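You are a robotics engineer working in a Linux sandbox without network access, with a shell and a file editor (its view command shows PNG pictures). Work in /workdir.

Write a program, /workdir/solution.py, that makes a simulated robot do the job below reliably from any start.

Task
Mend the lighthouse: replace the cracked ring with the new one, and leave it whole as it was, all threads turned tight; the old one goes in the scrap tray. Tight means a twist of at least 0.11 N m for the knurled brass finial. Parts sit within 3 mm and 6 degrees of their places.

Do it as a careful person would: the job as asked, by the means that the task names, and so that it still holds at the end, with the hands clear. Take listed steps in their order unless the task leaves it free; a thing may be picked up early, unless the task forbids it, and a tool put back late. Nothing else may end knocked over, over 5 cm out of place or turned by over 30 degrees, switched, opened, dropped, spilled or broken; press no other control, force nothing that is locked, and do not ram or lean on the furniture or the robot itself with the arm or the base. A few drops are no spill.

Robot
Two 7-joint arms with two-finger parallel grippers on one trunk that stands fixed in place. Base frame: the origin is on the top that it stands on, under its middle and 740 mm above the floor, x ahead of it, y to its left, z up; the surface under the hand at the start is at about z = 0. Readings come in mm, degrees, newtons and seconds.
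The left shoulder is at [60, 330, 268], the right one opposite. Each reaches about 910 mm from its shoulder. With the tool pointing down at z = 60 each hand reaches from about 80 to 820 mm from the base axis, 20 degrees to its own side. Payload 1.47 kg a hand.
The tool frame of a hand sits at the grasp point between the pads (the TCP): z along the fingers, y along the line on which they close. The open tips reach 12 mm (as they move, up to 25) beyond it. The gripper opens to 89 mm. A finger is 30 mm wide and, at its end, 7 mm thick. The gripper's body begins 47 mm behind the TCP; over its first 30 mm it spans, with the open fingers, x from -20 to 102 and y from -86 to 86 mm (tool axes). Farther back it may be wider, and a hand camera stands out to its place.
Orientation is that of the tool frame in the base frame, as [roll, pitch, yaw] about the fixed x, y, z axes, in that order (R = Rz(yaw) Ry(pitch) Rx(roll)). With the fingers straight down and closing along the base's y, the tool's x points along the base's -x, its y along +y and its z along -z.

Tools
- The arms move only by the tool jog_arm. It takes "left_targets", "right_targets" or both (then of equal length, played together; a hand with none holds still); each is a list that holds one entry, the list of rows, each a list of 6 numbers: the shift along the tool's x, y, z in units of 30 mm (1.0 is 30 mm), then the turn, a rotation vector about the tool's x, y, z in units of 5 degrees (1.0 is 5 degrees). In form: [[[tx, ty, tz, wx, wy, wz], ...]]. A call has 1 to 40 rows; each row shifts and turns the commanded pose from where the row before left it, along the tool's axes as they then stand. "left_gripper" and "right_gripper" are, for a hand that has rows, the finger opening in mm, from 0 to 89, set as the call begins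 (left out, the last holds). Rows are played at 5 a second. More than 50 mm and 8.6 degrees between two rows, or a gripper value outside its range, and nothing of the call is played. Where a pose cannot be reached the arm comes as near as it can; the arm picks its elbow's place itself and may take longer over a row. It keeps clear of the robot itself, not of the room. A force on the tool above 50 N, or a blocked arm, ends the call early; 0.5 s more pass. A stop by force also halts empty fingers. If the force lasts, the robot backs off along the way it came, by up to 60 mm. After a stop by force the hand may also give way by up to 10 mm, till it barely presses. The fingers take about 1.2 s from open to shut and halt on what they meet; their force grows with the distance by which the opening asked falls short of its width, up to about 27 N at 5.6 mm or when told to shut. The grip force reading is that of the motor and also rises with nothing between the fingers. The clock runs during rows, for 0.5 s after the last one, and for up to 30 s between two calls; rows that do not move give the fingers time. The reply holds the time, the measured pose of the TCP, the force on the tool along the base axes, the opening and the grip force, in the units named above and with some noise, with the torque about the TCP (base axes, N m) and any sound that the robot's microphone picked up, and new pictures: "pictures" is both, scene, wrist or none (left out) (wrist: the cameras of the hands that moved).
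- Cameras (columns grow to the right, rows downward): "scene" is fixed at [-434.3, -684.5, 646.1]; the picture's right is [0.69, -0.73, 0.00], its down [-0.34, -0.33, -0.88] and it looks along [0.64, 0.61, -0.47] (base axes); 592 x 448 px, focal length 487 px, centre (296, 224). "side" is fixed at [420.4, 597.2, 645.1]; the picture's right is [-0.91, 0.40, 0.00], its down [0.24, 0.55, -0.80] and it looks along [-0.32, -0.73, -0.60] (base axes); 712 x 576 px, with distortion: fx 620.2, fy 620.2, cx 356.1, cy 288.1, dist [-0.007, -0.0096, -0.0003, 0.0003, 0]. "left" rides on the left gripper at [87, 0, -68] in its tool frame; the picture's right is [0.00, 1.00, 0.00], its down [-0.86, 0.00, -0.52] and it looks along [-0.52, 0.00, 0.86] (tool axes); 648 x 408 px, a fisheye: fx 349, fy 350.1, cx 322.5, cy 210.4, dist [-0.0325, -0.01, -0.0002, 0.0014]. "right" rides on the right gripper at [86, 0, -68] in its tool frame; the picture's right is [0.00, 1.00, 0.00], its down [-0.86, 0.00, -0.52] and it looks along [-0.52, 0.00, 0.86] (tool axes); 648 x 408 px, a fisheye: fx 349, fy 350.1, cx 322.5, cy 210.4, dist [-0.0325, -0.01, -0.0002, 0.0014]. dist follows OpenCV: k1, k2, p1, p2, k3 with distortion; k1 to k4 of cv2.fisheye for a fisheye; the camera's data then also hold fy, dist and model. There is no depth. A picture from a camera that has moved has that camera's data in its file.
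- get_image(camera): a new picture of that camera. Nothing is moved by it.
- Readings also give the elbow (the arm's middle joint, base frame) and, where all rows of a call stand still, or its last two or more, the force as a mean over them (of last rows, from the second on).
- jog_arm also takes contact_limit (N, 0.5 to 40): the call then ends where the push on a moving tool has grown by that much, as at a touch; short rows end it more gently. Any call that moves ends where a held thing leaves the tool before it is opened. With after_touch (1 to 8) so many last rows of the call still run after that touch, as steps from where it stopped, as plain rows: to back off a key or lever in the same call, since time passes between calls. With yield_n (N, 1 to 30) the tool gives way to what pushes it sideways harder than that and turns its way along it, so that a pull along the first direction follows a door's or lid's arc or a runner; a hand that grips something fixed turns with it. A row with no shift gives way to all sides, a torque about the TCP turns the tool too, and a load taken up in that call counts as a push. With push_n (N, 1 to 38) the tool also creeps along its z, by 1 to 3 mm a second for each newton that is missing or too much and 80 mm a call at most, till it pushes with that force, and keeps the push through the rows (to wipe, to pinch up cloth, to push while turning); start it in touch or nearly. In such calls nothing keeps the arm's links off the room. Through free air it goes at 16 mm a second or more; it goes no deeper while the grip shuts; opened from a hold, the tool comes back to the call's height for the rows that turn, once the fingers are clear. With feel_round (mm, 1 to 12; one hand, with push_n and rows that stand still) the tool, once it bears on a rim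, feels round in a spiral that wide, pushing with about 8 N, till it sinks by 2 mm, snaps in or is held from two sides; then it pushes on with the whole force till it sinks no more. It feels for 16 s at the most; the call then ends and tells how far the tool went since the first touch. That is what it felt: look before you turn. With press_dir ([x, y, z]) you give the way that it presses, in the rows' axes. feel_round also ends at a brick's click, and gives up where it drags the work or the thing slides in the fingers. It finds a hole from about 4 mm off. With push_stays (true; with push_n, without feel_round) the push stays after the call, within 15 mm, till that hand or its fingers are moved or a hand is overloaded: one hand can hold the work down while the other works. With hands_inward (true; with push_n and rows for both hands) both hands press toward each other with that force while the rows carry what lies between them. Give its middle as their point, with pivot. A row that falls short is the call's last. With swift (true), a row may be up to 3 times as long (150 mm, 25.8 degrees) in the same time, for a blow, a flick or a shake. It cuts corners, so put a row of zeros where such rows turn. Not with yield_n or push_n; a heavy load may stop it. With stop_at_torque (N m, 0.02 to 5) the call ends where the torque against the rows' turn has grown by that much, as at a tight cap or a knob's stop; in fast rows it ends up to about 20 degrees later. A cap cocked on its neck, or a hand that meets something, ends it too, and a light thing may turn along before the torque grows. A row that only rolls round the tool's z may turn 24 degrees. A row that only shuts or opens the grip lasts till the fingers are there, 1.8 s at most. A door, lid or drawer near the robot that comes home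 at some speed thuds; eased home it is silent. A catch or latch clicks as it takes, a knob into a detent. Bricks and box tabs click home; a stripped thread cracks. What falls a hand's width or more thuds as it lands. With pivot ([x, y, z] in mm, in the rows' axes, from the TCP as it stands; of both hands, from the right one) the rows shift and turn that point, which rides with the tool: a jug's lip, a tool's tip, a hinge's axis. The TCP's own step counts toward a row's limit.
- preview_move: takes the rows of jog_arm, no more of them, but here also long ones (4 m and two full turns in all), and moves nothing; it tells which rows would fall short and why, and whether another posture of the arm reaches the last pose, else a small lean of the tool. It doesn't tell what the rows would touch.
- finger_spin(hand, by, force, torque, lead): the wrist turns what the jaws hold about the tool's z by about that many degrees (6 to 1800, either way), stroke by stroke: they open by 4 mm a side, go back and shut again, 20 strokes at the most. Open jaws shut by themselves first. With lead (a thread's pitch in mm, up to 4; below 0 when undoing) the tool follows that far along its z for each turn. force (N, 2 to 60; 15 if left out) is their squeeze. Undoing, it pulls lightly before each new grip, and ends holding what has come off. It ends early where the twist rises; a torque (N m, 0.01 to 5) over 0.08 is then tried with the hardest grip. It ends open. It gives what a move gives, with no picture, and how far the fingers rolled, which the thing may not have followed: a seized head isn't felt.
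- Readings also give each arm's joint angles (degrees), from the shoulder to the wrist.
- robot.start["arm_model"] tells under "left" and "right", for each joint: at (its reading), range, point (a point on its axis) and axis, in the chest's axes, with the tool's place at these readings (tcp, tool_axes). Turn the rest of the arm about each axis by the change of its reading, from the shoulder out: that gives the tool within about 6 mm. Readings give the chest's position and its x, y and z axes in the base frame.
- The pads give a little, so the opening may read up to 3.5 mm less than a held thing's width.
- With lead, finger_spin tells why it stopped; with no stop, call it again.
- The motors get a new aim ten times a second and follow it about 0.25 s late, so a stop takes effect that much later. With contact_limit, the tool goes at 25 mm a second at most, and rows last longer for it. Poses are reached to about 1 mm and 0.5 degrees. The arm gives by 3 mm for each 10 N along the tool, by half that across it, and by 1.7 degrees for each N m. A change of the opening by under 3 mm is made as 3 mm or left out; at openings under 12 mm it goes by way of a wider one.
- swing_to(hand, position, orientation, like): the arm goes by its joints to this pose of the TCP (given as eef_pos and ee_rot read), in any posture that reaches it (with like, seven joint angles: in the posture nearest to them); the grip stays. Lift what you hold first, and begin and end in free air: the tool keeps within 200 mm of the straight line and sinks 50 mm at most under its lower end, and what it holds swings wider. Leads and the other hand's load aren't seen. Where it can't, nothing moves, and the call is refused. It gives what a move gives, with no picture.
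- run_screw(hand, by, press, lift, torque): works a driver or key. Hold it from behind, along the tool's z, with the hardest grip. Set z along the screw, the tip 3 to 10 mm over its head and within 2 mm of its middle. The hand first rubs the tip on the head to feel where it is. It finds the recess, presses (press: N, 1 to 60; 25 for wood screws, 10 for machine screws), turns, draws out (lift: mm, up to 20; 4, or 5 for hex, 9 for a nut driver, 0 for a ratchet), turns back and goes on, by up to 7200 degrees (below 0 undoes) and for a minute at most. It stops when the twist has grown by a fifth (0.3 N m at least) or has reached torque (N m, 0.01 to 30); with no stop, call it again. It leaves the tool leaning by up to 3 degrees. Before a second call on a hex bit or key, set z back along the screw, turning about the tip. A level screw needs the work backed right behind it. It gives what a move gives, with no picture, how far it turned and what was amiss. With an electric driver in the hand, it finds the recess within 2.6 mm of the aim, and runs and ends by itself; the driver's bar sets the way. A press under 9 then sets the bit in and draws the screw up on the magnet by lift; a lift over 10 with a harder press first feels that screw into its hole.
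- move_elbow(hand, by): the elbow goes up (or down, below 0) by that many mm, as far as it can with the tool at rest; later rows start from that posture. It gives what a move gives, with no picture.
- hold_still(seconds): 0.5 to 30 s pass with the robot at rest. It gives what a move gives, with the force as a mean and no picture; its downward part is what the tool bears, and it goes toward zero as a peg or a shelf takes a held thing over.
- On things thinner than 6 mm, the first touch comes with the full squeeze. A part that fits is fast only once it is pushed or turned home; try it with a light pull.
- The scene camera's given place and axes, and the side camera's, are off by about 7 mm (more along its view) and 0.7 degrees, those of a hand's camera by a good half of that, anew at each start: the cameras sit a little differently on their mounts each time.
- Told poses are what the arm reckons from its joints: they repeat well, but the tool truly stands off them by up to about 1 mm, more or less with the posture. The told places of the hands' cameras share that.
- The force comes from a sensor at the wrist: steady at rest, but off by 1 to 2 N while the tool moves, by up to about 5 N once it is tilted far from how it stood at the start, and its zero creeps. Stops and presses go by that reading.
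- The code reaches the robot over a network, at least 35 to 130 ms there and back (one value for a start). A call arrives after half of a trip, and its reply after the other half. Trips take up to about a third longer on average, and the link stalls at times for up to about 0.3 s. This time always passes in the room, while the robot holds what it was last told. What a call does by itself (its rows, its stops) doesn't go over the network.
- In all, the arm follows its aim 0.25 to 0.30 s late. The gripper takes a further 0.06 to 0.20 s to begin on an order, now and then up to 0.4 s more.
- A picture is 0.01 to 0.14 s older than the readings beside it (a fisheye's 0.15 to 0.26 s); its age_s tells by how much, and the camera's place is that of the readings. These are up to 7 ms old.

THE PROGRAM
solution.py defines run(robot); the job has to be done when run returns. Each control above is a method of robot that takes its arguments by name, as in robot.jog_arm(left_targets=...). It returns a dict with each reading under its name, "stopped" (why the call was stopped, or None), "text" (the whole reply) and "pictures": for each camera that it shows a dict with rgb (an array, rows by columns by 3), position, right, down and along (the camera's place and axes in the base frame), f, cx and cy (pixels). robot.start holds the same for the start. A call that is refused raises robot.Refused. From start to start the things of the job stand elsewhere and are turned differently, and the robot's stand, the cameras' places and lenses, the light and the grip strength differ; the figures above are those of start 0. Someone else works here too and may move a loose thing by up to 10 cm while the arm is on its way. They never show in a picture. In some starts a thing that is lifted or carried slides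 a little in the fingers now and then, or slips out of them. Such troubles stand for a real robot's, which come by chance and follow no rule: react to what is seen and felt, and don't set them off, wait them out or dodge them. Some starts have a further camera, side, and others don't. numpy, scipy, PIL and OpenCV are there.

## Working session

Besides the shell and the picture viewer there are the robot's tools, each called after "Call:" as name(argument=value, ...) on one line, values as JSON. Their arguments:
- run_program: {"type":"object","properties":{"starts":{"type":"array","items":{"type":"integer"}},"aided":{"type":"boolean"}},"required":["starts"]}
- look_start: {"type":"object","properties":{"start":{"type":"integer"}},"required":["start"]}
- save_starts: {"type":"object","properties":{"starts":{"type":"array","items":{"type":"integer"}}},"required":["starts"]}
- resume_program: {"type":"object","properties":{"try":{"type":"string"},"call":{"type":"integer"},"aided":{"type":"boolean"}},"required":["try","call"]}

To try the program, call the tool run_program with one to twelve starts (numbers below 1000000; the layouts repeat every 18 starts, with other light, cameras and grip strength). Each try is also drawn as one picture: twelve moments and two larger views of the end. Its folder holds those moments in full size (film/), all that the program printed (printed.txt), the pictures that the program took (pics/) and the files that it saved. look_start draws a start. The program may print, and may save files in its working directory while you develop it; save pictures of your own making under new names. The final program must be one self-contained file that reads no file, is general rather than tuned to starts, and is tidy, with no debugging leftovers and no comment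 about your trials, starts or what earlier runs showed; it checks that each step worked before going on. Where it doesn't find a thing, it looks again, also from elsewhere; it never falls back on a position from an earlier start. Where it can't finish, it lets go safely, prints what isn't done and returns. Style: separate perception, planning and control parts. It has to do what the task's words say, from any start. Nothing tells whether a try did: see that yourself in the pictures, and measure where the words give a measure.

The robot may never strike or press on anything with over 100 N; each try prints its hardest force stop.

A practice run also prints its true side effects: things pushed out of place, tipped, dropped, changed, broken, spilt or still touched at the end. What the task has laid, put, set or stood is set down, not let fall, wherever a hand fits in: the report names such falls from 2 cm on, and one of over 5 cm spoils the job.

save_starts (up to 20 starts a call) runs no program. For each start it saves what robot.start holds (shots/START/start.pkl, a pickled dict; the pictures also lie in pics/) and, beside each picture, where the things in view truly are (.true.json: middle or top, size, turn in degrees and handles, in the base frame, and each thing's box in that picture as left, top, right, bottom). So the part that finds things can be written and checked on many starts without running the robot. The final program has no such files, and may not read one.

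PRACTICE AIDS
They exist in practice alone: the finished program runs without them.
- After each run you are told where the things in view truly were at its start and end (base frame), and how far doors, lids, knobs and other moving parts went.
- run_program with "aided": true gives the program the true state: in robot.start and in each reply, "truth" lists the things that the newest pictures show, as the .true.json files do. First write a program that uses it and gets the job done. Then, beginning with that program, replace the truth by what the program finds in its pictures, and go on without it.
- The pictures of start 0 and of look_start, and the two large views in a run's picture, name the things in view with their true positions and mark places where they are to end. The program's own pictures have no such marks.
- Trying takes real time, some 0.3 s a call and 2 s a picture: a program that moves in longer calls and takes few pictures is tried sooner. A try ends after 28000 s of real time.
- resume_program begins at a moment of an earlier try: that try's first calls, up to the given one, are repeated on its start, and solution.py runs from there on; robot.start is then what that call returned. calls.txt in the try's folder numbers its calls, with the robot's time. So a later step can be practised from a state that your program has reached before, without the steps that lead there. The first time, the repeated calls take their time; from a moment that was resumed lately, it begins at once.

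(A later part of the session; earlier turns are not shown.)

```bash
cd /workdir && cat src/c_see.py
```

```text
# ======================================================================================
# Perception
# ======================================================================================

class Camera:
    """A hand's camera: its lens, and its place on the tool as corrected by calibration."""

    def __init__(self, picture, origin, frame):
        self.focal = np.array([picture['f'], picture.get('fy', picture['f'])])
        self.centre = np.array([picture['cx'], picture['cy']])
        self.dist = np.array(picture.get('dist', np.zeros(4)))
        self.told_place = (np.array(picture['position']) - origin) @ frame
        self.told_axes = np.array([picture[k] for k in ('right', 'down', 'along')]) @ frame
        self.correct(np.zeros(8))
        self.calibrated = False
        self.tint = None      # of the table, in this camera's pictures

    def correct(self, error):
        """Shift along and turn about the camera's axes, then the whole tool's lean off its readings."""
        self.place = self.told_place + error[:3] @ self.told_axes
        self.axes = Rotation.from_rotvec(error[3:6], degrees=True).as_matrix() @ self.told_axes
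        self.lean = Rotation.from_rotvec([*error[6:8], 0], degrees=True).as_matrix()

    def project(self, points):
        """Pixels of points that are given in the tool frame."""
        q = (points - self.place) @ self.axes.T
        off = np.maximum(np.linalg.norm(q[..., :2], axis=-1, keepdims=True), 1e-9)
        angle = np.minimum(np.arctan2(off, q[..., 2:]), 1.45)
        bent = angle * np.polyval(np.r_[self.dist[3::-1], 1], angle ** 2)
        return self.centre + self.focal * q[..., :2] * bent / off


def ramp(x, low, high):
    return np.clip((x - low) / (high - low), 0, 1)


def sample(image, uv):
    """Values of an image at pixel places of any shape; zero outside it."""
    flat = np.nan_to_num(uv, nan=-9).astype(np.float32).reshape(-1, uv.shape[-2], 2)
    values = cv2.remap(image, flat, None, cv2.INTER_LINEAR)
    return values.reshape(uv.shape[:-1] + image.shape[2:])


class View:
    """A picture taken from a known pose of the tool. Colours are relative to the table's."""

    def __init__(self, rgb, camera, origin, frame, opening):
        self.rgb, self.camera, self.origin, self.told_frame = rgb, camera, origin, frame
        self.clear = self._past_fingers(opening)
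        self.white = self._table_colour()
        self._masks = {}

    @property
    def frame(self):
        return self.camera.lean @ self.told_frame

    @property
    def position(self):
        return self.origin + self.frame @ self.camera.place

    def project(self, points):
        return self.camera.project((points - self.origin) @ self.frame)

    def hide(self, shape, origin, frame):
        """Leave out the part of the picture that this thing covers."""
        hull = cv2.convexHull(np.int32(self.project(origin + shape.body() @ frame.T)))
        cv2.fillConvexPoly(self.clear, hull, 0)
        cv2.polylines(self.clear, [hull], True, 0, 7)

    def _past_fingers(self, opening):
        """One where the picture shows the room, zero on the fingers and the lens's rim."""
        rows, columns = np.indices(self.rgb.shape[:2])
        cx, cy = self.camera.centre
        clear = np.float32(np.hypot(columns - cx, rows - cy) < 0.98 * self.camera.focal[0])
        for piece in finger_pieces(opening):
            cv2.fillConvexPoly(clear, cv2.convexHull(np.int32(self.camera.project(piece))), 0)
        return clear

    def _table_colour(self):
        """The commonest colour in the table's plane in front of the robot."""
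        x, y = np.meshgrid(np.arange(-40, 620, 8.0), np.arange(-620, 620, 8.0))
        uv = self.project(np.stack([x, y, 0 * x], -1))
        seen = sample(self.clear, uv) > 0.99
        if seen.sum() < 50:
            return np.float32(np.median(self.rgb.reshape(-1, 3), 0))
        colours = np.log(np.maximum(sample(self.rgb, uv)[seen], 1.0))
        level = colours.mean(1)
        tint = colours - level[:, None]
        weight = np.exp(-((x[seen] - 210) / 170) ** 2 - (y[seen] / 260) ** 2) * (level > np.log(80))
        if self.camera.tint is not None:
            weight *= np.exp(-((tint - self.camera.tint) ** 2).sum(1) / 0.05 ** 2)
        traits = np.column_stack([level / 0.15, tint / 0.025])
        seeds = traits[np.argsort(-weight)[:len(traits) // 2][::max(1, len(traits) // 60)]]
        for _ in range(3):
            votes = weight * np.exp(-0.5 * ((seeds[:, None] - traits) ** 2).sum(-1)) + 1e-30
            seeds = votes @ traits / votes.sum(1, keepdims=True)
        best = votes[np.argmax(votes.sum(1))]
        if self.camera.tint is None:
            self.camera.tint = best @ tint / best.sum()
        return np.float32(np.exp(best @ colours / best.sum()))

    def colours(self, blur=0.6):
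        return cv2.GaussianBlur(self.rgb / self.white, (0, 0), blur)

    def edges_of(self, shape):
        """The image in which this shape's edges are sharpest."""
        colours = self.colours()
        return colours - colours.mean(2, keepdims=True) if shape.framed else colours

    def mask(self, colour):
        """How much each pixel looks like this colour, from 0 to 1."""
        if colour not in self._masks:
            r, g, b = cv2.split(np.log(self.colours(0.8) + 0.04))
            warm, cool, level = r - g, b - g, (r + g + b) / 3
            rule = {
                'red': lambda: ramp(warm, 0.17, 0.37) * ramp(cool / np.maximum(warm, 0.1), -0.9, -0.5),
                'yellow': lambda: ramp(-cool, 0.17, 0.37) * ramp(warm + cool, 0.15, -0.05)
                * ramp(warm, -0.2, -0.1),
                'green': lambda: ramp(-warm, 0.12, 0.26) * ramp(cool, 0.22, 0.1),
                'blue': lambda: ramp(cool - warm, 0.28, 0.5) * ramp(cool, 0.08, 0.18),
                'dark': lambda: ramp(level, -0.5, -0.9) * ramp(np.hypot(warm, cool - 0.1), 0.36, 0.26),
                'grey': lambda: ramp(level, 0.0, -0.18) * ramp(cool - warm, 0.08, 0.18)
                * ramp(cool - warm, 0.6, 0.45) * ramp(cool, 0.02, 0.07),
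            }[colour]
            self._masks[colour] = (rule() * self.clear).astype(np.float32)
        return self._masks[colour]

    def table(self):
        """One on the bare table: smooth patches that have its colour."""
        if 'table' not in self._masks:
            log = np.log(self.colours(1.5) + 0.04)
            level = log.mean(2)
            tint = np.linalg.norm(log - level[..., None], axis=2)
            steep = np.hypot(cv2.Sobel(log, -1, 1, 0), cv2.Sobel(log, -1, 0, 1)).max(2) / 8
            plain = (steep < 0.014) & (tint < 0.08) & (abs(level) < 0.45) & (self.clear > 0)
            plain = cv2.morphologyEx(np.uint8(plain), cv2.MORPH_OPEN, np.ones((5, 5), np.uint8))
            count, patch = cv2.connectedComponents(plain, connectivity=4)
            size = np.bincount(patch.ravel(), minlength=count)
            typical = np.bincount(patch.ravel(), ((tint < 0.03) & (abs(level) < 0.2)).ravel(), count)
            good = (size > 2500) & (typical > 0.3 * size)
            good[0] = False
            self._masks['table'] = cv2.dilate(np.float32(good[patch]), np.ones((3, 3), np.uint8))
        return self._masks['table']


@dataclass
class Trace:
    """Points of a thing's outline in its own frame, and where a picture shows them."""
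    view: View
    points: np.ndarray
    normals: np.ndarray       # outward, in the picture
    found: np.ndarray = None

    def offsets(self, origin, frame):
        uv = self.view.project(origin + self.points @ frame.T)
        return np.sum((uv - self.found) * self.normals, 1)


def closed_curve(view, points, origin, frame):
    uv = view.project(origin + points @ frame.T)
    normals = unit(np.roll(uv, -1, 0) - np.roll(uv, 1, 0))[:, ::-1] * [1, -1]
    return points, normals * np.sign(np.sum((uv - uv.mean(0)) * normals))


def silhouette(view, body, origin, frame, count=72):
    """Evenly spaced points on the silhouette of a convex body, given by its corner points."""
    rays = origin + body @ frame.T - view.position
    rays = rays @ frame_along(unit(rays.mean(0)))
    flat = rays[:, :2] / rays[:, 2:]
    hull = cv2.convexHull(np.float32(flat * 1000), returnPoints=False).ravel()
    hull = np.r_[hull, hull[0]]
    along = np.r_[0, np.cumsum(np.linalg.norm(np.diff(flat[hull], axis=0), axis=1))]
    steps = np.linspace(0, along[-1], count, endpoint=False)
    points = np.column_stack([np.interp(steps, along, body[hull, k]) for k in range(3)])
    return closed_curve(view, points, origin, frame)


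def outline(view, shape, origin, frame, marks=False):
    """The silhouette of a round thing, and with marks the circles on its top, where in view."""
    curves = [silhouette(view, shape.body(), origin, frame)]
    if marks and unit(view.position - origin - shape.height * frame[:, 2]) @ frame[:, 2] > 0.5:
        curves += [closed_curve(view, circle(r, z, 24 if r < 5 else 36), origin, frame)
                   for r, z in shape.marks]
    points, normals = (np.vstack(part) for part in zip(*curves))
    uv = view.project(origin + points @ frame.T)
    seen = sample(view.clear, uv[:, None] + normals[:, None] * [[-3], [3]]).min(1) > 0.99
    return Trace(view, points[seen], normals[seen])


def snap(trace, image, origin, frame, reach):
    """Find the strongest edge across each point: a fall in a mask, any step in colours."""
    if not len(trace.points):
        return replace(trace, found=np.zeros((0, 2)))
    uv = trace.view.project(origin + trace.points @ frame.T)
    steps = np.arange(-reach - 1.25, reach + 1.26, 0.25)
    line = sample(image, uv[:, None] + trace.normals[:, None] * steps[:, None])
    fall = line[:, :-8] - line[:, 8:]
    fall, least = (fall, 0.15) if image.ndim == 2 else (np.linalg.norm(fall, axis=2), 0.04)
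    peak, rows = np.argmax(fall, 1), np.arange(len(uv))
    good = (peak > 0) & (peak < fall.shape[1] - 1) & (fall[rows, peak] > least)
    near = np.clip(fall - 0.8 * fall[rows, peak][:, None], 0, None) * (
        abs(np.arange(fall.shape[1]) - peak[:, None]) <= 5) + 1e-9
    shift = near @ steps[4:-4] / near.sum(1)
    return Trace(trace.view, trace.points[good], trace.normals[good],
                 (uv + trace.normals * shift[:, None])[good])


def contrast(trace, colour, origins, frame, depth):
    """For each origin: how well the colour lies inside the outline and not outside it."""
    if len(trace.points) < 12:
        return np.zeros(len(origins))
    mask = cv2.GaussianBlur(trace.view.mask(colour), (0, 0), depth / 2.5)
    uv = trace.view.project(origins[:, None] + trace.points @ frame.T)
    step = sample(mask, uv - depth * trace.normals) - sample(mask, uv + depth * trace.normals)
    return np.clip(step, -0.2, 1).sum(1) / max(len(trace.points), 40)


def refine(views, shape, pose_of, guess, slack, marks=True):
    """Fit the numbers from which pose_of makes (origin, frame) to the outline in the views.

    slack tells how far each number may well lie from the guess.
    """
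    x = np.array(guess, float)
    for reach, fine in ((5, False), (2.5, True), (1.5, True)):
        pose = pose_of(x)
        traces = [snap(outline(v, shape, *pose, marks=fine and marks),
                       v.edges_of(shape) if fine else v.mask(shape.colour), *pose, reach) for v in views]

        def misfit(y):
            pose = pose_of(y)
            return np.concatenate([t.offsets(*pose) for t in traces] + [(y - guess) / slack])

        x = least_squares(misfit, x, loss='cauchy', f_scale=0.7 if fine else 1.5, max_nfev=25).x
    return x


def agreement(view, shape, origin, frame):
    """How well a thing at this pose explains the picture, from 0 to 1."""
    trace = outline(view, shape, origin, frame)
    return float(contrast(trace, shape.colour, origin[None], frame, 3.0)[0])


def square(reach, step):
    line = np.arange(-reach, reach + step / 2, step)
    x, y = np.meshgrid(line, line)
    return np.column_stack([x.ravel(), y.ravel(), 0 * x.ravel()])


@dataclass(frozen=True)
class Sighting:
    place: np.ndarray         # middle of the underside
    yaw: float                # of an oblong thing
    score: float


def fit_upright(view, shape, near, reach=16.0):
    """Find an upright thing that stands at a known height, within reach of where it is expected."""
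    oblong = any(shape.flats)
    origins = near + square(reach, max(2.0, reach / 12))
    coarse = []
    for yaw in range(0, 180, 8) if oblong else [0]:
        score = contrast(outline(view, shape, near, turned(yaw)), shape.colour, origins, turned(yaw), 4.0)
        coarse.append((score.max(), *origins[np.argmax(score), :2], yaw))
    x = refine([view], shape, lambda x: (at(x, near[2]), turned(x[2])), max(coarse)[1:],
               np.array([10, 10, 10 if oblong else 0.01]))
    place = at(x, near[2])
    return Sighting(place, x[2], agreement(view, shape, place, turned(x[2])))


def fit_on_rod(view, shape, foot, lowest):
    """Find how high a part sits on the rod."""
    level = np.eye(3)
    origins = np.array([at(foot, z) for z in np.arange(lowest - 4, ROD_TOP + 2, 1.0)])
    score = [contrast(outline(view, shape, origin, level), shape.colour, origin[None], level, 3.0)[0]
             for origin in origins]
    place = refine([view], shape, lambda x: (x, level), origins[np.argmax(score)], np.array([0.1, 0.1, 5]))
    return Sighting(place, 0.0, agreement(view, shape, place, level))


PLAN_STEP = 4.0
PLAN = np.stack(np.meshgrid(np.arange(-100, 760, PLAN_STEP), np.arange(-800, 800, PLAN_STEP), 0.0,
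                            indexing='ij'), -1)[:, :, 0]


def from_above(view, image, z=0.0):
    """An image of this view, laid out as a plan of the level z."""
    return sample(image, view.project(PLAN + z * UP))


def band_mean(plan, inner, outer):
    """Mean of a plan between two radii round each of its points."""
    n = int(outer / PLAN_STEP)
    radius = PLAN_STEP * np.hypot(*np.mgrid[-n:n + 1, -n:n + 1])
    band = np.float32((radius >= inner) & (radius <= outer))
    return cv2.filter2D(plan, -1, band / band.sum(), borderType=cv2.BORDER_CONSTANT)


def search(view, shape, count=3):
    """Likely places of a thing on the table: its colour and outline, with bare table round it."""
    r = shape.radius
    colour = from_above(view, view.mask(shape.colour), shape.height / 2)
    inside = band_mean(colour, shape.bare, max(0.7 * r, 1.2 * shape.bare))
    alone = 1 - band_mean(colour, r + 22, r + 40)
    on_table = ramp(band_mean(from_above(view, view.table()), r + 15, r + 70), 0.1, 0.4)
    promise = inside * alone * on_table
    sightings = []
    while len(sightings) < count and promise.max() > 0.15:
        cell = np.unravel_index(np.argmax(promise), promise.shape)
        seen = fit_upright(view, shape, PLAN[cell], reach=max(12, r / 2))
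        sightings.append(replace(seen, score=seen.score * on_table[cell]))
        promise[np.linalg.norm(PLAN - PLAN[cell], axis=2) < r + 20] = 0
    return sightings


def window_votes(view, place):
    """For each whole degree of a quarter turn: how well a ring's windows fit there."""
    angle, z = np.meshgrid(np.arange(360.0), WINDOW_HEIGHTS)
    radius = np.interp(z, *np.transpose(RING.shape.profile)[::-1]) + 0.7
    points = place + heading(angle) * radius[..., None] + z[..., None] * UP
    uv = view.project(points)
    facing = np.sum(unit(heading(angle) + 0.13 * UP) * unit(view.position - points), -1)
    weight = (ramp(facing, 0.25, 0.5) * (sample(view.clear, uv) > 0.99)).mean(0)
    colours = np.log(sample(view.colours(), uv) + 0.04)
    red, level = (colours[..., 0] - colours[..., 1]).mean(0), colours.mean(2).min(0)

    def mean(values, first, last):
        return np.mean([np.roll(values, -k) for k in range(first, last + 1)], 0)

    inside = mean(red, -9, 9)
    gain = np.minimum(mean(red, -17, -11), mean(red, 11, 17)) - inside
    glazed = 0.25 + 0.75 * ramp(mean(level, -4, 4), -0.5, -1.1)
    return (np.clip(gain, 0, None) * glazed * mean(weight, -12, 12)).reshape(4, 90).sum(0)


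def window_yaw(votes):
    """The yaw that the votes favour, or None where they are too weak."""
    peak = int(np.argmax(votes))
    if votes[peak] < 0.04:
        return None
    off = wrap(np.arange(90) - peak, 90)
    weight = np.clip(votes - 0.5 * votes[peak], 0, None) * (abs(off) < 12)
    return float(peak + weight @ off / weight.sum())


class TableMap:
    """Where bare table has been seen."""

    def __init__(self):
        self.bare = np.zeros(PLAN.shape[:2], np.float32)

    def add(self, view):
        steep = unit(view.position - PLAN)[..., 2] > 0.6
        self.bare = np.maximum(self.bare, from_above(view, view.table()) * steep)

    def room(self, known):
        """A plan of the distance to the nearest large unknown area; known lists (place, radius)."""
        unknown = self.bare < 0.5
        for place, radius in known:
            unknown &= np.linalg.norm(PLAN[..., :2] - place[:2], axis=2) > radius
        unknown = cv2.morphologyEx(np.uint8(unknown), cv2.MORPH_OPEN, np.ones((7, 7), np.uint8))
        return cv2.distanceTransform(1 - unknown, cv2.DIST_L2, 3) * PLAN_STEP


def read_plan(plan, points):
    cells = np.int32(np.round((points[..., :2] - PLAN[0, 0, :2]) / PLAN_STEP))
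    cells = np.clip(cells, 0, np.array(plan.shape) - 1)
    return plan[cells[..., 0], cells[..., 1]]


def calibrate(views, near, stack):
    """Correct a camera's mount from its views of the lighthouse; returns the rod's foot.

    stack lists the parts on the rod that help, being nearer to the camera than the rock.
    """
    camera, level = views[0].camera, np.eye(3)
    traces = []
    for view in views:
        start = fit_upright(view, SEA, near, reach=30).place
        place = refine([view], SEA, lambda x: (x, level), start, np.array([10, 10, 20.0]))
        if agreement(view, SEA, place, level) > 0.3:
            traces.append((snap(outline(view, SEA, place, level), view.colours(), place, level, 1.5), 0))
    if len(traces) < 3:
        raise Trouble('the rock shows in too few pictures to calibrate the camera')
    expected = np.r_[np.zeros(8), near[:2]]
    slack = np.array([8, 8, 20, 0.8, 0.8, 0.8, 0.3, 0.3, 50, 50])
    x = expected
    for _ in range(3):
        def misfit(y):
            camera.correct(y[:8])
            return np.concatenate([t.offsets(at(y[8:], z), level) for t, z in traces] + [(y - expected) / slack])

        x = least_squares(misfit, x, loss='soft_l1', f_scale=0.3).x
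        scatter = np.median(abs(misfit(x)))
        traces = [(snap(outline(view, shape, at(x[8:], z), level), view.edges_of(shape), at(x[8:], z), level, 2), z)
                  for view in views for shape, z in [(SEA, 0)] + [(k.shape, k.seat) for k in stack]]
    if scatter > 0.6:
        camera.correct(np.zeros(8))
        raise Trouble('the pictures of the rock disagree')
    camera.calibrated = True
    return at(x[8:], 0)


def fit_held(view, shape, last):
    """The hold that a picture of the held part shows, and the agreement there."""
    sight = unit((last.offset - shape.height / 2 * UP - view.camera.place) * [1, 0, 1])
    ways = np.array([np.cross([0, 1, 0], sight), [0, 1, 0], sight])

    def hold_of(x):
        return Hold(last.offset + x[:3] @ ways, last.tilt + x[3])

    def pose_of(x):
        return hold_of(x).pose(view.origin, view.frame)

    shifts = square(12, 1.0)[:, [0, 2, 1]]
    coarse = []
    for lean in (0, -8, 8, -16, 16):
        origin, frame = pose_of(np.array([0, 0, 0, lean]))
        score = contrast(outline(view, shape, origin, frame), shape.colour,
                         origin + shifts @ ways @ view.frame.T, frame, 4.0)
        score -= 0.004 * (abs(shifts[:, 0]) + abs(lean)) + 10 / shape.radius ** 2 * abs(shifts[:, 2])
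        coarse.append((score.max(), *shifts[np.argmax(score)], lean))
    x = refine([view], shape, pose_of, max(coarse)[1:], np.array([3, 1, (shape.radius / 22) ** 3, 3]))
    return hold_of(x), agreement(view, shape, *pose_of(x))


def shows_something(view, place, radius):
    """Whether any of the job's things shows on the table round this place."""
    points = np.stack([place + circle(r, 8) for r in np.arange(5, radius, 5)])
    uv = view.project(points)
    coloured = sum(view.mask(colour) for colour in ('red', 'yellow', 'green', 'blue', 'grey', 'dark'))
    return np.mean(sample(coloured * view.clear, uv) > 0.7) > 0.03
```

```bash
cd /workdir && cat src/d_plan.py src/e_arm.py
```

```text
# ======================================================================================
# Planning
# ======================================================================================

LOW_WAY, HIGH_WAY, REST_HEIGHT = 225.0, 345.0, 400.0    # heights of the TCP on its way
MOST_ROLL = 145.0                                       # of the wrist, either way


@dataclass(eq=False)
class Thing:
    """What is known of a thing: where is 'rod', 'table', 'tray', 'hand' or 'lost'."""
    name: str
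    shape: Shape
    where: str = 'lost'
    place: np.ndarray = None  # middle of its underside, as last known
    yaw: float = 0.0          # of a part: how far it is turned from the way it belongs
    kind: Kind = None


def new_part(name, kind, where):
    return Thing(name, kind.shape, where, kind=kind)


class Scene:
    """The things of the job and the table round them."""

    def __init__(self):
        self.rock, self.tray = Thing('lighthouse', SEA), Thing('scrap tray', TRAY)
        self.old, self.new = new_part('cracked ring', RING, 'rod'), new_part('new ring', RING, 'lost')
        self.upper = [new_part(name, kind, 'rod') for name, kind in
                      (('gallery', GALLERY), ('lantern', LANTERN), ('roof', ROOF), ('finial', FINIAL))]
        self.finial = self.upper[-1]
        self.parts = [self.old, self.new] + self.upper
        self.table = TableMap()
        self.shunned = []     # spots that turned out to be taken

    def seat(self, part):
        return at(self.rock.place, part.kind.seat)

    def place_of(self, part):
        return self.seat(part) if part.where == 'rod' else part.place

    def stack(self):
        return [part for part in self.parts if part.where == 'rod']

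    def blocks(self, without=()):
        blocks = ROBOT_BLOCKS + self.shunned
        if self.rock.place is not None and self.rock not in without:
            top = max([RING.seat] + [p.kind.seat + p.shape.height for p in self.stack()])
            blocks = blocks + [Block(self.rock.place, radius, height) for radius, height in
                               ((ROCK_RADIUS, ROCK_HEIGHT), (33, top), (12, ROD_TOP))]
        if self.tray.where == 'table' and self.tray not in without:
            blocks = blocks + [Block(self.tray.place, 8, TRAY.height, TRAY.flats, self.tray.yaw)]
        return blocks + [Block(p.place, p.shape.radius, p.shape.height) for p in self.parts
                         if p.where in ('table', 'tray') and p not in without]

    def room(self):
        """A plan of the distance to what has not been seen as table or as a known thing."""
        return self.table.room([(b.place, b.radius + np.hypot(*b.flats) + 35) for b in self.blocks()])


def way(shoulder, stances, step, turn):
    """Stances at short intervals along a way through these, swinging round the shoulder."""
    ends = np.array([[azimuth(s.point - shoulder), gap(s.point, shoulder), s.point[2], s.az, s.tilt]
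                     for s in stances])
    steps = []
    for first, last in zip(ends, ends[1:]):
        change = last - first
        length = np.linalg.norm([np.radians(change[0]) * max(first[1], last[1]), *change[1:3]])
        count = int(np.ceil(max(length / step, np.hypot(*change[3:]) / turn)))
        steps += [Stance(shoulder + radius * heading(bearing) + z * UP, az, tilt)
                  for bearing, radius, z, az, tilt in np.linspace(first, last, count + 1)[1:]]
    return steps or list(stances[-1:])


@dataclass(frozen=True)
class Visit:
    """How a hand goes in to a place: from ready, in free air, to goal, where it may roll by sweep."""
    arm: object
    place: np.ndarray
    ready: Stance
    goal: Stance
    sweep: float = 0.0
    cost: float = 0.0

    def stances(self):
        rolled = [replace(self.goal, az=self.goal.az + self.sweep * share) for share in (0.5, 1)]
        return [self.ready, self.goal] + (rolled if self.sweep else [])


def make_visit(arm, place, where, hold, az, sweep=0.0):
    """Onto the rod the hand goes straight down, onto the table along its fingers."""
    goal = hold.stance(place, az)
    back = (ROD_TOP + 24 - place[2]) * UP if where == 'rod' else -105 * goal.frame[:, 2]
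    return Visit(arm, place, goal.shifted(back), goal, sweep)


class Planner:
    """Chooses the arm, the way round of its hand and the spots where parts are parked."""

    def __init__(self, scene, arms, can_do):
        """can_do tells whether an arm reaches all through a visit."""
        self.scene, self.arms, self.can_do = scene, arms, can_do
        self.failed = []      # visits that went wrong, to be done in another way if there is one

    # ---- costs

    @staticmethod
    def strain(arm, stance):
        """How awkward a stance is for the arm."""
        roll = abs(stance.az - arm.bearing(stance.point))
        wrist = stance.point - 200 * stance.frame[:, 2]
        reach = gap(wrist, arm.shoulder)
        return (np.inf if roll > MOST_ROLL else 0.6 * (roll / 90) ** 2) + ((reach - 380) / 250) ** 2 \
            + 3 * ramp(reach, 220, 130)

    @staticmethod
    def crowding(stance, cloud, blocks, room):
        """How near the hand comes to known things, and how much of it hangs low over unknown ones."""
        points = stance.point + cloud @ stance.frame.T
        clearance = min(block.distance(points).min() for block in blocks)
        unknown = ramp(read_plan(room, points), 40, 0) * (points[:, 2] < HIGH_WAY - 55)
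        return np.inf if clearance < 0 else 5 * ramp(clearance, 35, 0) ** 2 + 12 * unknown.mean()

    def priced(self, visits, opening, without, extra=lambda visit: 0.0):
        """The visits that seem possible, cheapest first."""
        cloud, blocks, room = hand_points(opening), self.scene.blocks(without), self.scene.room()
        priced = []
        for visit in visits:
            cost = max(self.strain(visit.arm, s) for s in visit.stances()) + extra(visit)
            cost += sum(3 for f in self.failed if f.arm is visit.arm and gap(f.place, visit.place) < 25
                        and abs(f.goal.az - visit.goal.az) < 25)
            if cost < np.inf:
                cost += max(self.crowding(s, cloud, blocks, room) for s in visit.stances())
            if cost < np.inf:
                priced.append(replace(visit, cost=cost))
        return sorted(priced, key=lambda visit: visit.cost)

    @staticmethod
    def azimuths(arm, place, step=10):
        return arm.bearing(place) + np.arange(-140, 141, step)

    @staticmethod
    def changing_to(arm):
        return (0 if arm.camera.calibrated else 1.5) + (0.5 if arm.resting else 0)

    def first_possible(self, visits, most=60):
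        return next((visit for visit in visits[:most] if self.can_do(visit)), None)

    # ---- visits to choose from

    def sweeps(self, arm, place, hold, sense):
        """Visits to the top of the rod in which the hand rolls as far as it may."""
        visits = [make_visit(arm, place, 'rod', hold, az, sense * sweep)
                  for sweep in (180, 140, 100, 60) for az in self.azimuths(arm, place)]
        return self.priced(visits, 40, [self.scene.rock], lambda visit: (180 - abs(visit.sweep)) / 50)

    def picks(self, arm, part):
        place, hold = self.scene.place_of(part), Hold.usual(part.kind)
        if part is self.scene.finial and part.where == 'rod':
            return self.sweeps(arm, place, hold, +1)
        visits = [make_visit(arm, place, part.where, hold, az) for az in self.azimuths(arm, place)]
        below = {'rod': self.scene.rock, 'tray': self.scene.tray}.get(part.where)
        return self.priced(visits, part.kind.width + part.kind.spare, [part, below])

    def puts(self, arm, part, where, hold):
        """Visits that put a part on the rod or in the tray, whichever way round it comes to lie."""
        scene = self.scene
        if part is scene.finial:
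            return self.sweeps(arm, scene.seat(part), hold, -1)
        place = scene.seat(part) if where == 'rod' else at(scene.tray.place, TRAY_FLOOR)
        visits = [make_visit(arm, place, where, hold, az) for az in self.azimuths(arm, place)]
        return self.priced(visits, part.kind.width + 12, [part, scene.rock if where == 'rod' else scene.tray])

    def fitting(self, puts, part, where, twist):
        """Those of the puts that leave the part the right way round; twist is its yaw less the hand's."""
        if where != 'rod' or part is self.scene.finial:
            return puts
        return [put for put in puts if abs(wrap(put.goal.az + twist, part.kind.period)) <= 5]

    def parking(self, arm, part, hold, onward=None):
        """Visits that stand a part on bare table near the lighthouse, within reach of an onward arm too."""
        scene = self.scene
        spots = np.round(scene.rock.place) + square(320, 20.0)
        room = read_plan(scene.room(), spots)
        apart = np.min([block.level_distance(spots) for block in scene.blocks([part])], 0)
        cost = np.linalg.norm(spots - scene.rock.place, axis=1) / 90 + 3 * ramp(apart, 115, 55) \
            + 3 * ramp(room, 150, 60) + 3 * ramp(spots[:, 0], 190, 90)
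        for user in filter(None, (arm, onward)):
            cost += ((np.linalg.norm(spots - user.shoulder, axis=1) - 380) / 200) ** 2
        cost[(room < 55) | (apart < 55) | (read_plan(band_mean(scene.table.bare, 0, 45), spots) < 0.97)] = np.inf
        best = [k for k in np.argsort(cost)[:10] if cost[k] < np.inf]
        visits = [replace(make_visit(arm, spots[k], 'table', hold, az), cost=cost[k])
                  for k in best for az in self.azimuths(arm, spots[k], 20)]
        return self.priced(visits, part.kind.width + 16, [part], lambda visit: visit.cost)

    # ---- choices

    def pick(self, part, where):
        """How to take a part so that the same hand can put it there; failing that, how to take it at all."""
        whole, halves, verdicts = [], [], {}
        for arm in self.arms:
            picks = self.picks(arm, part)
            halves += picks
            puts = [] if where == 'table' else self.puts(arm, part, where, Hold.usual(part.kind))
            whole += [(pick.cost + put.cost + self.changing_to(arm), pick, put) for pick in picks
                      for put in self.fitting(puts, part, where, part.yaw - pick.goal.az)]

        def possible(visit):
            if id(visit) not in verdicts and len(verdicts) < 120:
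                verdicts[id(visit)] = self.can_do(visit)
            return verdicts.get(id(visit), False)

        for _, pick, put in sorted(whole, key=lambda option: option[0]):
            if verdicts.get(id(put), True) and possible(pick) and possible(put):
                return pick
        halves = [pick for pick in halves if verdicts.get(id(pick), True)]
        pick = self.first_possible(sorted(halves, key=lambda pick: pick.cost + self.changing_to(pick.arm)))
        if pick is None:
            raise Trouble(f'no hand can get at the {part.name}')
        return pick

    def put(self, arm, part, where):
        """How to put the held part on the rod or in the tray, or None."""
        twist = part.yaw - arm.taken_at
        puts = self.fitting(self.puts(arm, part, where, arm.hold), part, where, twist)
        if where == 'rod' and part is not self.scene.finial:
            puts = [make_visit(arm, put.place, where, arm.hold,
                               put.goal.az - wrap(put.goal.az + twist, part.kind.period)) for put in puts]
        return self.first_possible(puts)

    def park(self, arm, part, hand_over=False):
        onward = next(other for other in self.arms if other is not arm) if hand_over else None
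        visit = self.first_possible(self.parking(arm, part, arm.hold, onward))
        if visit is None:
            raise Trouble(f'there is no spot to set the {part.name} down')
        return visit

    def sweep(self, arms, sense):
        """How one of these arms rolls its hand round the finial's place."""
        place, hold = self.scene.seat(self.scene.finial), Hold.usual(FINIAL)
        visits = [visit for arm in arms for visit in self.sweeps(arm, place, hold, sense)]
        visit = self.first_possible(sorted(visits, key=lambda visit: visit.cost + self.changing_to(visit.arm)), 120)
        if visit is None:
            raise Trouble('no hand can turn above the lighthouse')
        return visit

    def lookout(self, arms, place, z, aside=0.0, unlike=()):
        """A stance from which the camera looks down at a place, from another side than those listed."""
        stances = [(arm, Stance(at(place, z) + aside * heading(az), az))
                   for arm in arms for az in self.azimuths(arm, place, 20)
                   if all(abs(wrap(az - other)) > 35 for other in unlike)]
        visits = self.priced([Visit(arm, place, stance, stance) for arm, stance in stances], 89, (),
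                             lambda visit: self.changing_to(visit.arm) / 2)
        return self.first_possible(visits, 20)

    def route(self, arm, goal):
        """Stances that lead over everything to the goal, at the lowest height that is clear."""
        start = arm.stance
        cloud = hand_points(arm.opening)
        if arm.part:
            origin, frame = arm.hold.pose(np.zeros(3), np.eye(3))
            cloud = np.vstack([cloud, origin + arm.part.shape.body()[::6] @ frame.T])
        blocks, room = self.scene.blocks(), self.scene.room()
        for level in (0, LOW_WAY, HIGH_WAY):
            z = max(level, start.point[2], goal.point[2])
            stances = [start.at_height(z), goal.at_height(z)]
            points = np.vstack([s.point + cloud @ s.frame.T for s in way(arm.shoulder, stances, 25, 15)])
            below = points[points[:, 2] < z + 20]
            if min(block.distance(points).min() for block in blocks) > 12 and read_plan(room, below).min() > 25:
                break
        return stances + [goal]
# ======================================================================================
# Control: one arm
# ======================================================================================

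STILL = [0.0] * 6
SIDE_STIFFNESS, PUSH_STIFFNESS = 6.7, 3.4     # of the arm, N per mm


class Arm:
    """Moves one arm, and keeps its readings and what it holds."""

    def __init__(self, robot, side):
        self.robot, self.side, self.shoulder = robot, side, SHOULDERS[side]
        self.reply = robot.start
        self.camera = Camera(robot.start['pictures'][side], self.origin, self.frame)
        self.resting = False
        self.part = self.hold = None
        self.taken_at = 0.0   # the hand's azimuth when it took the part
        self.way_out = None   # the stance to back off to, while the hand is in among things
        self.free_force = self._read('contact_force')

    # ---- readings

    def _read(self, name):
        return np.array(self.reply[f'{self.side}_{name}'], float)

    @property
    def origin(self):
        return self._read('eef_pos')

    @property
    def frame(self):
        return Rotation.from_euler('xyz', self._read('ee_rot'), degrees=True).as_matrix()

    @property
    def opening(self):
        return float(self._read('opening'))

    @property
    def push(self):
        """The force on the tool, less what it read in free air."""
        return self._read('contact_force') - self.free_force

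    def bearing(self, point):
        return float(azimuth(point - self.shoulder))

    @property
    def stance(self):
        frame = self.frame
        az = azimuth(np.cross(UP, frame[:, 1]))
        about = self.bearing(self.origin) + self._read('joint angles')[6] * np.sign(self.shoulder[1])
        tilt = np.degrees(np.arctan2(-frame[:, 2] @ heading(az), -frame[2, 2]))
        return Stance(self.origin, about + wrap(az - about), tilt)

    def grips(self, kind):
        return abs(self.opening - kind.width) < 4.5 and self._read('finger_force') > 8

    # ---- moves

    def _rows(self, stances):
        rows, origin, frame = [], self.origin, self.frame
        for stance in stances:
            turn = Rotation.from_matrix(frame.T @ stance.frame).as_rotvec(degrees=True)
            rows.append(np.r_[(stance.point - origin) @ frame / 30, turn / 5].tolist())
            origin, frame = stance.point, stance.frame
        return rows

    def _play(self, rows, opening=None, **stops):
        """Play rows; tells whether they were stopped."""
        if opening is not None:
            stops[f'{self.side}_gripper'] = float(np.clip(opening, 0, 89))
        self.reply = self.robot.jog_arm(**{f'{self.side}_targets': [rows]}, **stops)
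        self.resting = False
        if self.part and not self.grips(self.part.kind):
            part, self.part = self.part, None
            part.where, part.place = 'lost', at(self.origin, 0)
            raise Trouble(f'the {part.name} has left the fingers')
        return bool(self.reply['stopped'])

    def reaches(self, stances):
        rows = self._rows(way(self.shoulder, [self.stance] + stances, 90, 30))
        reply = self.robot.preview_move(**{f'{self.side}_targets': [rows[:40]]})
        return 'fall short' not in reply['text']

    def _follow(self, stances, step, opening=None, **stops):
        """Move through stances; tells whether a stop ended the move."""
        steps = way(self.shoulder, [self.stance] + stances, step, 7.5)
        for k in range(0, len(steps), 38):
            if self._play(self._rows(steps[k:k + 38]) + [STILL] * 2 * (k + 38 >= len(steps)), opening, **stops):
                return True
        miss = Rotation.from_matrix(self.frame.T @ stances[-1].frame).magnitude()
        if np.linalg.norm(self.origin - stances[-1].point) > 6 or np.degrees(miss) > 4:
            raise Trouble(f'the {self.side} arm fell short')
        return False

    def go(self, stances, opening=None):
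        """Move through free air."""
        if self._follow(stances, 30 if self.part else 40, opening):
            raise Trouble(f'the {self.side} arm was stopped on its way')

    def feel(self, goal, step=5.0, limit=5.0):
        """Move slowly toward a stance; tells whether the tool touched something."""
        return self._follow([goal], step, contact_limit=limit)

    def trim(self, goal, within=0.7):
        """Make up for the small error with which the arm lands."""
        for _ in range(2):
            if np.linalg.norm(self.origin - goal.point) > within:
                self.go([goal])

    def relieve(self, keep=0.5):
        """Give way to the push on the tool, but for a light press downward."""
        self.wait()
        for _ in range(2):
            push = self.push
            shift = at(push / SIDE_STIFFNESS, max(push[2] - keep, 0) / PUSH_STIFFNESS)
            if np.linalg.norm(shift) < 0.25:
                break
            self._play([np.r_[np.clip(shift, -4, 4) @ self.frame / 30, 0, 0, 0].tolist()] + [STILL] * 2)

    def slide(self, z, step):
        """Move straight up or down along the rod, giving way where it rubs; tells whether z was reached."""
        last = np.inf
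        for _ in range(10):
            if not self.feel(self.stance.at_height(z), step, 3.5):
                return True
            here = self.origin[2]
            self.relieve()
            if abs(here - last) < 1.0:
                break
            last, step = here, min(step, 2.0)
        return False

    def roll(self, angle, rise=0.0, opening=None, **stops):
        """Set the fingers, then turn the hand about its own axis by this much azimuth while it rises."""
        count = int(np.ceil(abs(angle) / 20.5))
        row = [0, 0, -rise / count / 30, 0, 0, -angle / count / 5]
        return self._play([STILL] * 2 * (opening is not None) + [row] * count + [STILL] * 2, opening, **stops)

    def set_fingers(self, opening):
        self._play([STILL] * 2, opening)

    def wait(self, seconds=0.5):
        self.reply = self.robot.hold_still(seconds=seconds)

    def mean_twist(self):
        """The torque that resists screwing down, as a mean of a few readings."""
        readings = [self._read('ft_torque')[2]]
        for _ in range(2):
            self.wait()
            readings.append(self._read('ft_torque')[2])
        return float(np.mean(readings))

    def look(self):
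        """A picture with the arm at rest in free air."""
        self.wait()
        self.free_force = self._read('contact_force')
        rgb = self.robot.get_image(camera=self.side)['pictures'][self.side]['rgb']
        return View(np.asarray(rgb), self.camera, self.origin, self.frame, self.opening)
```

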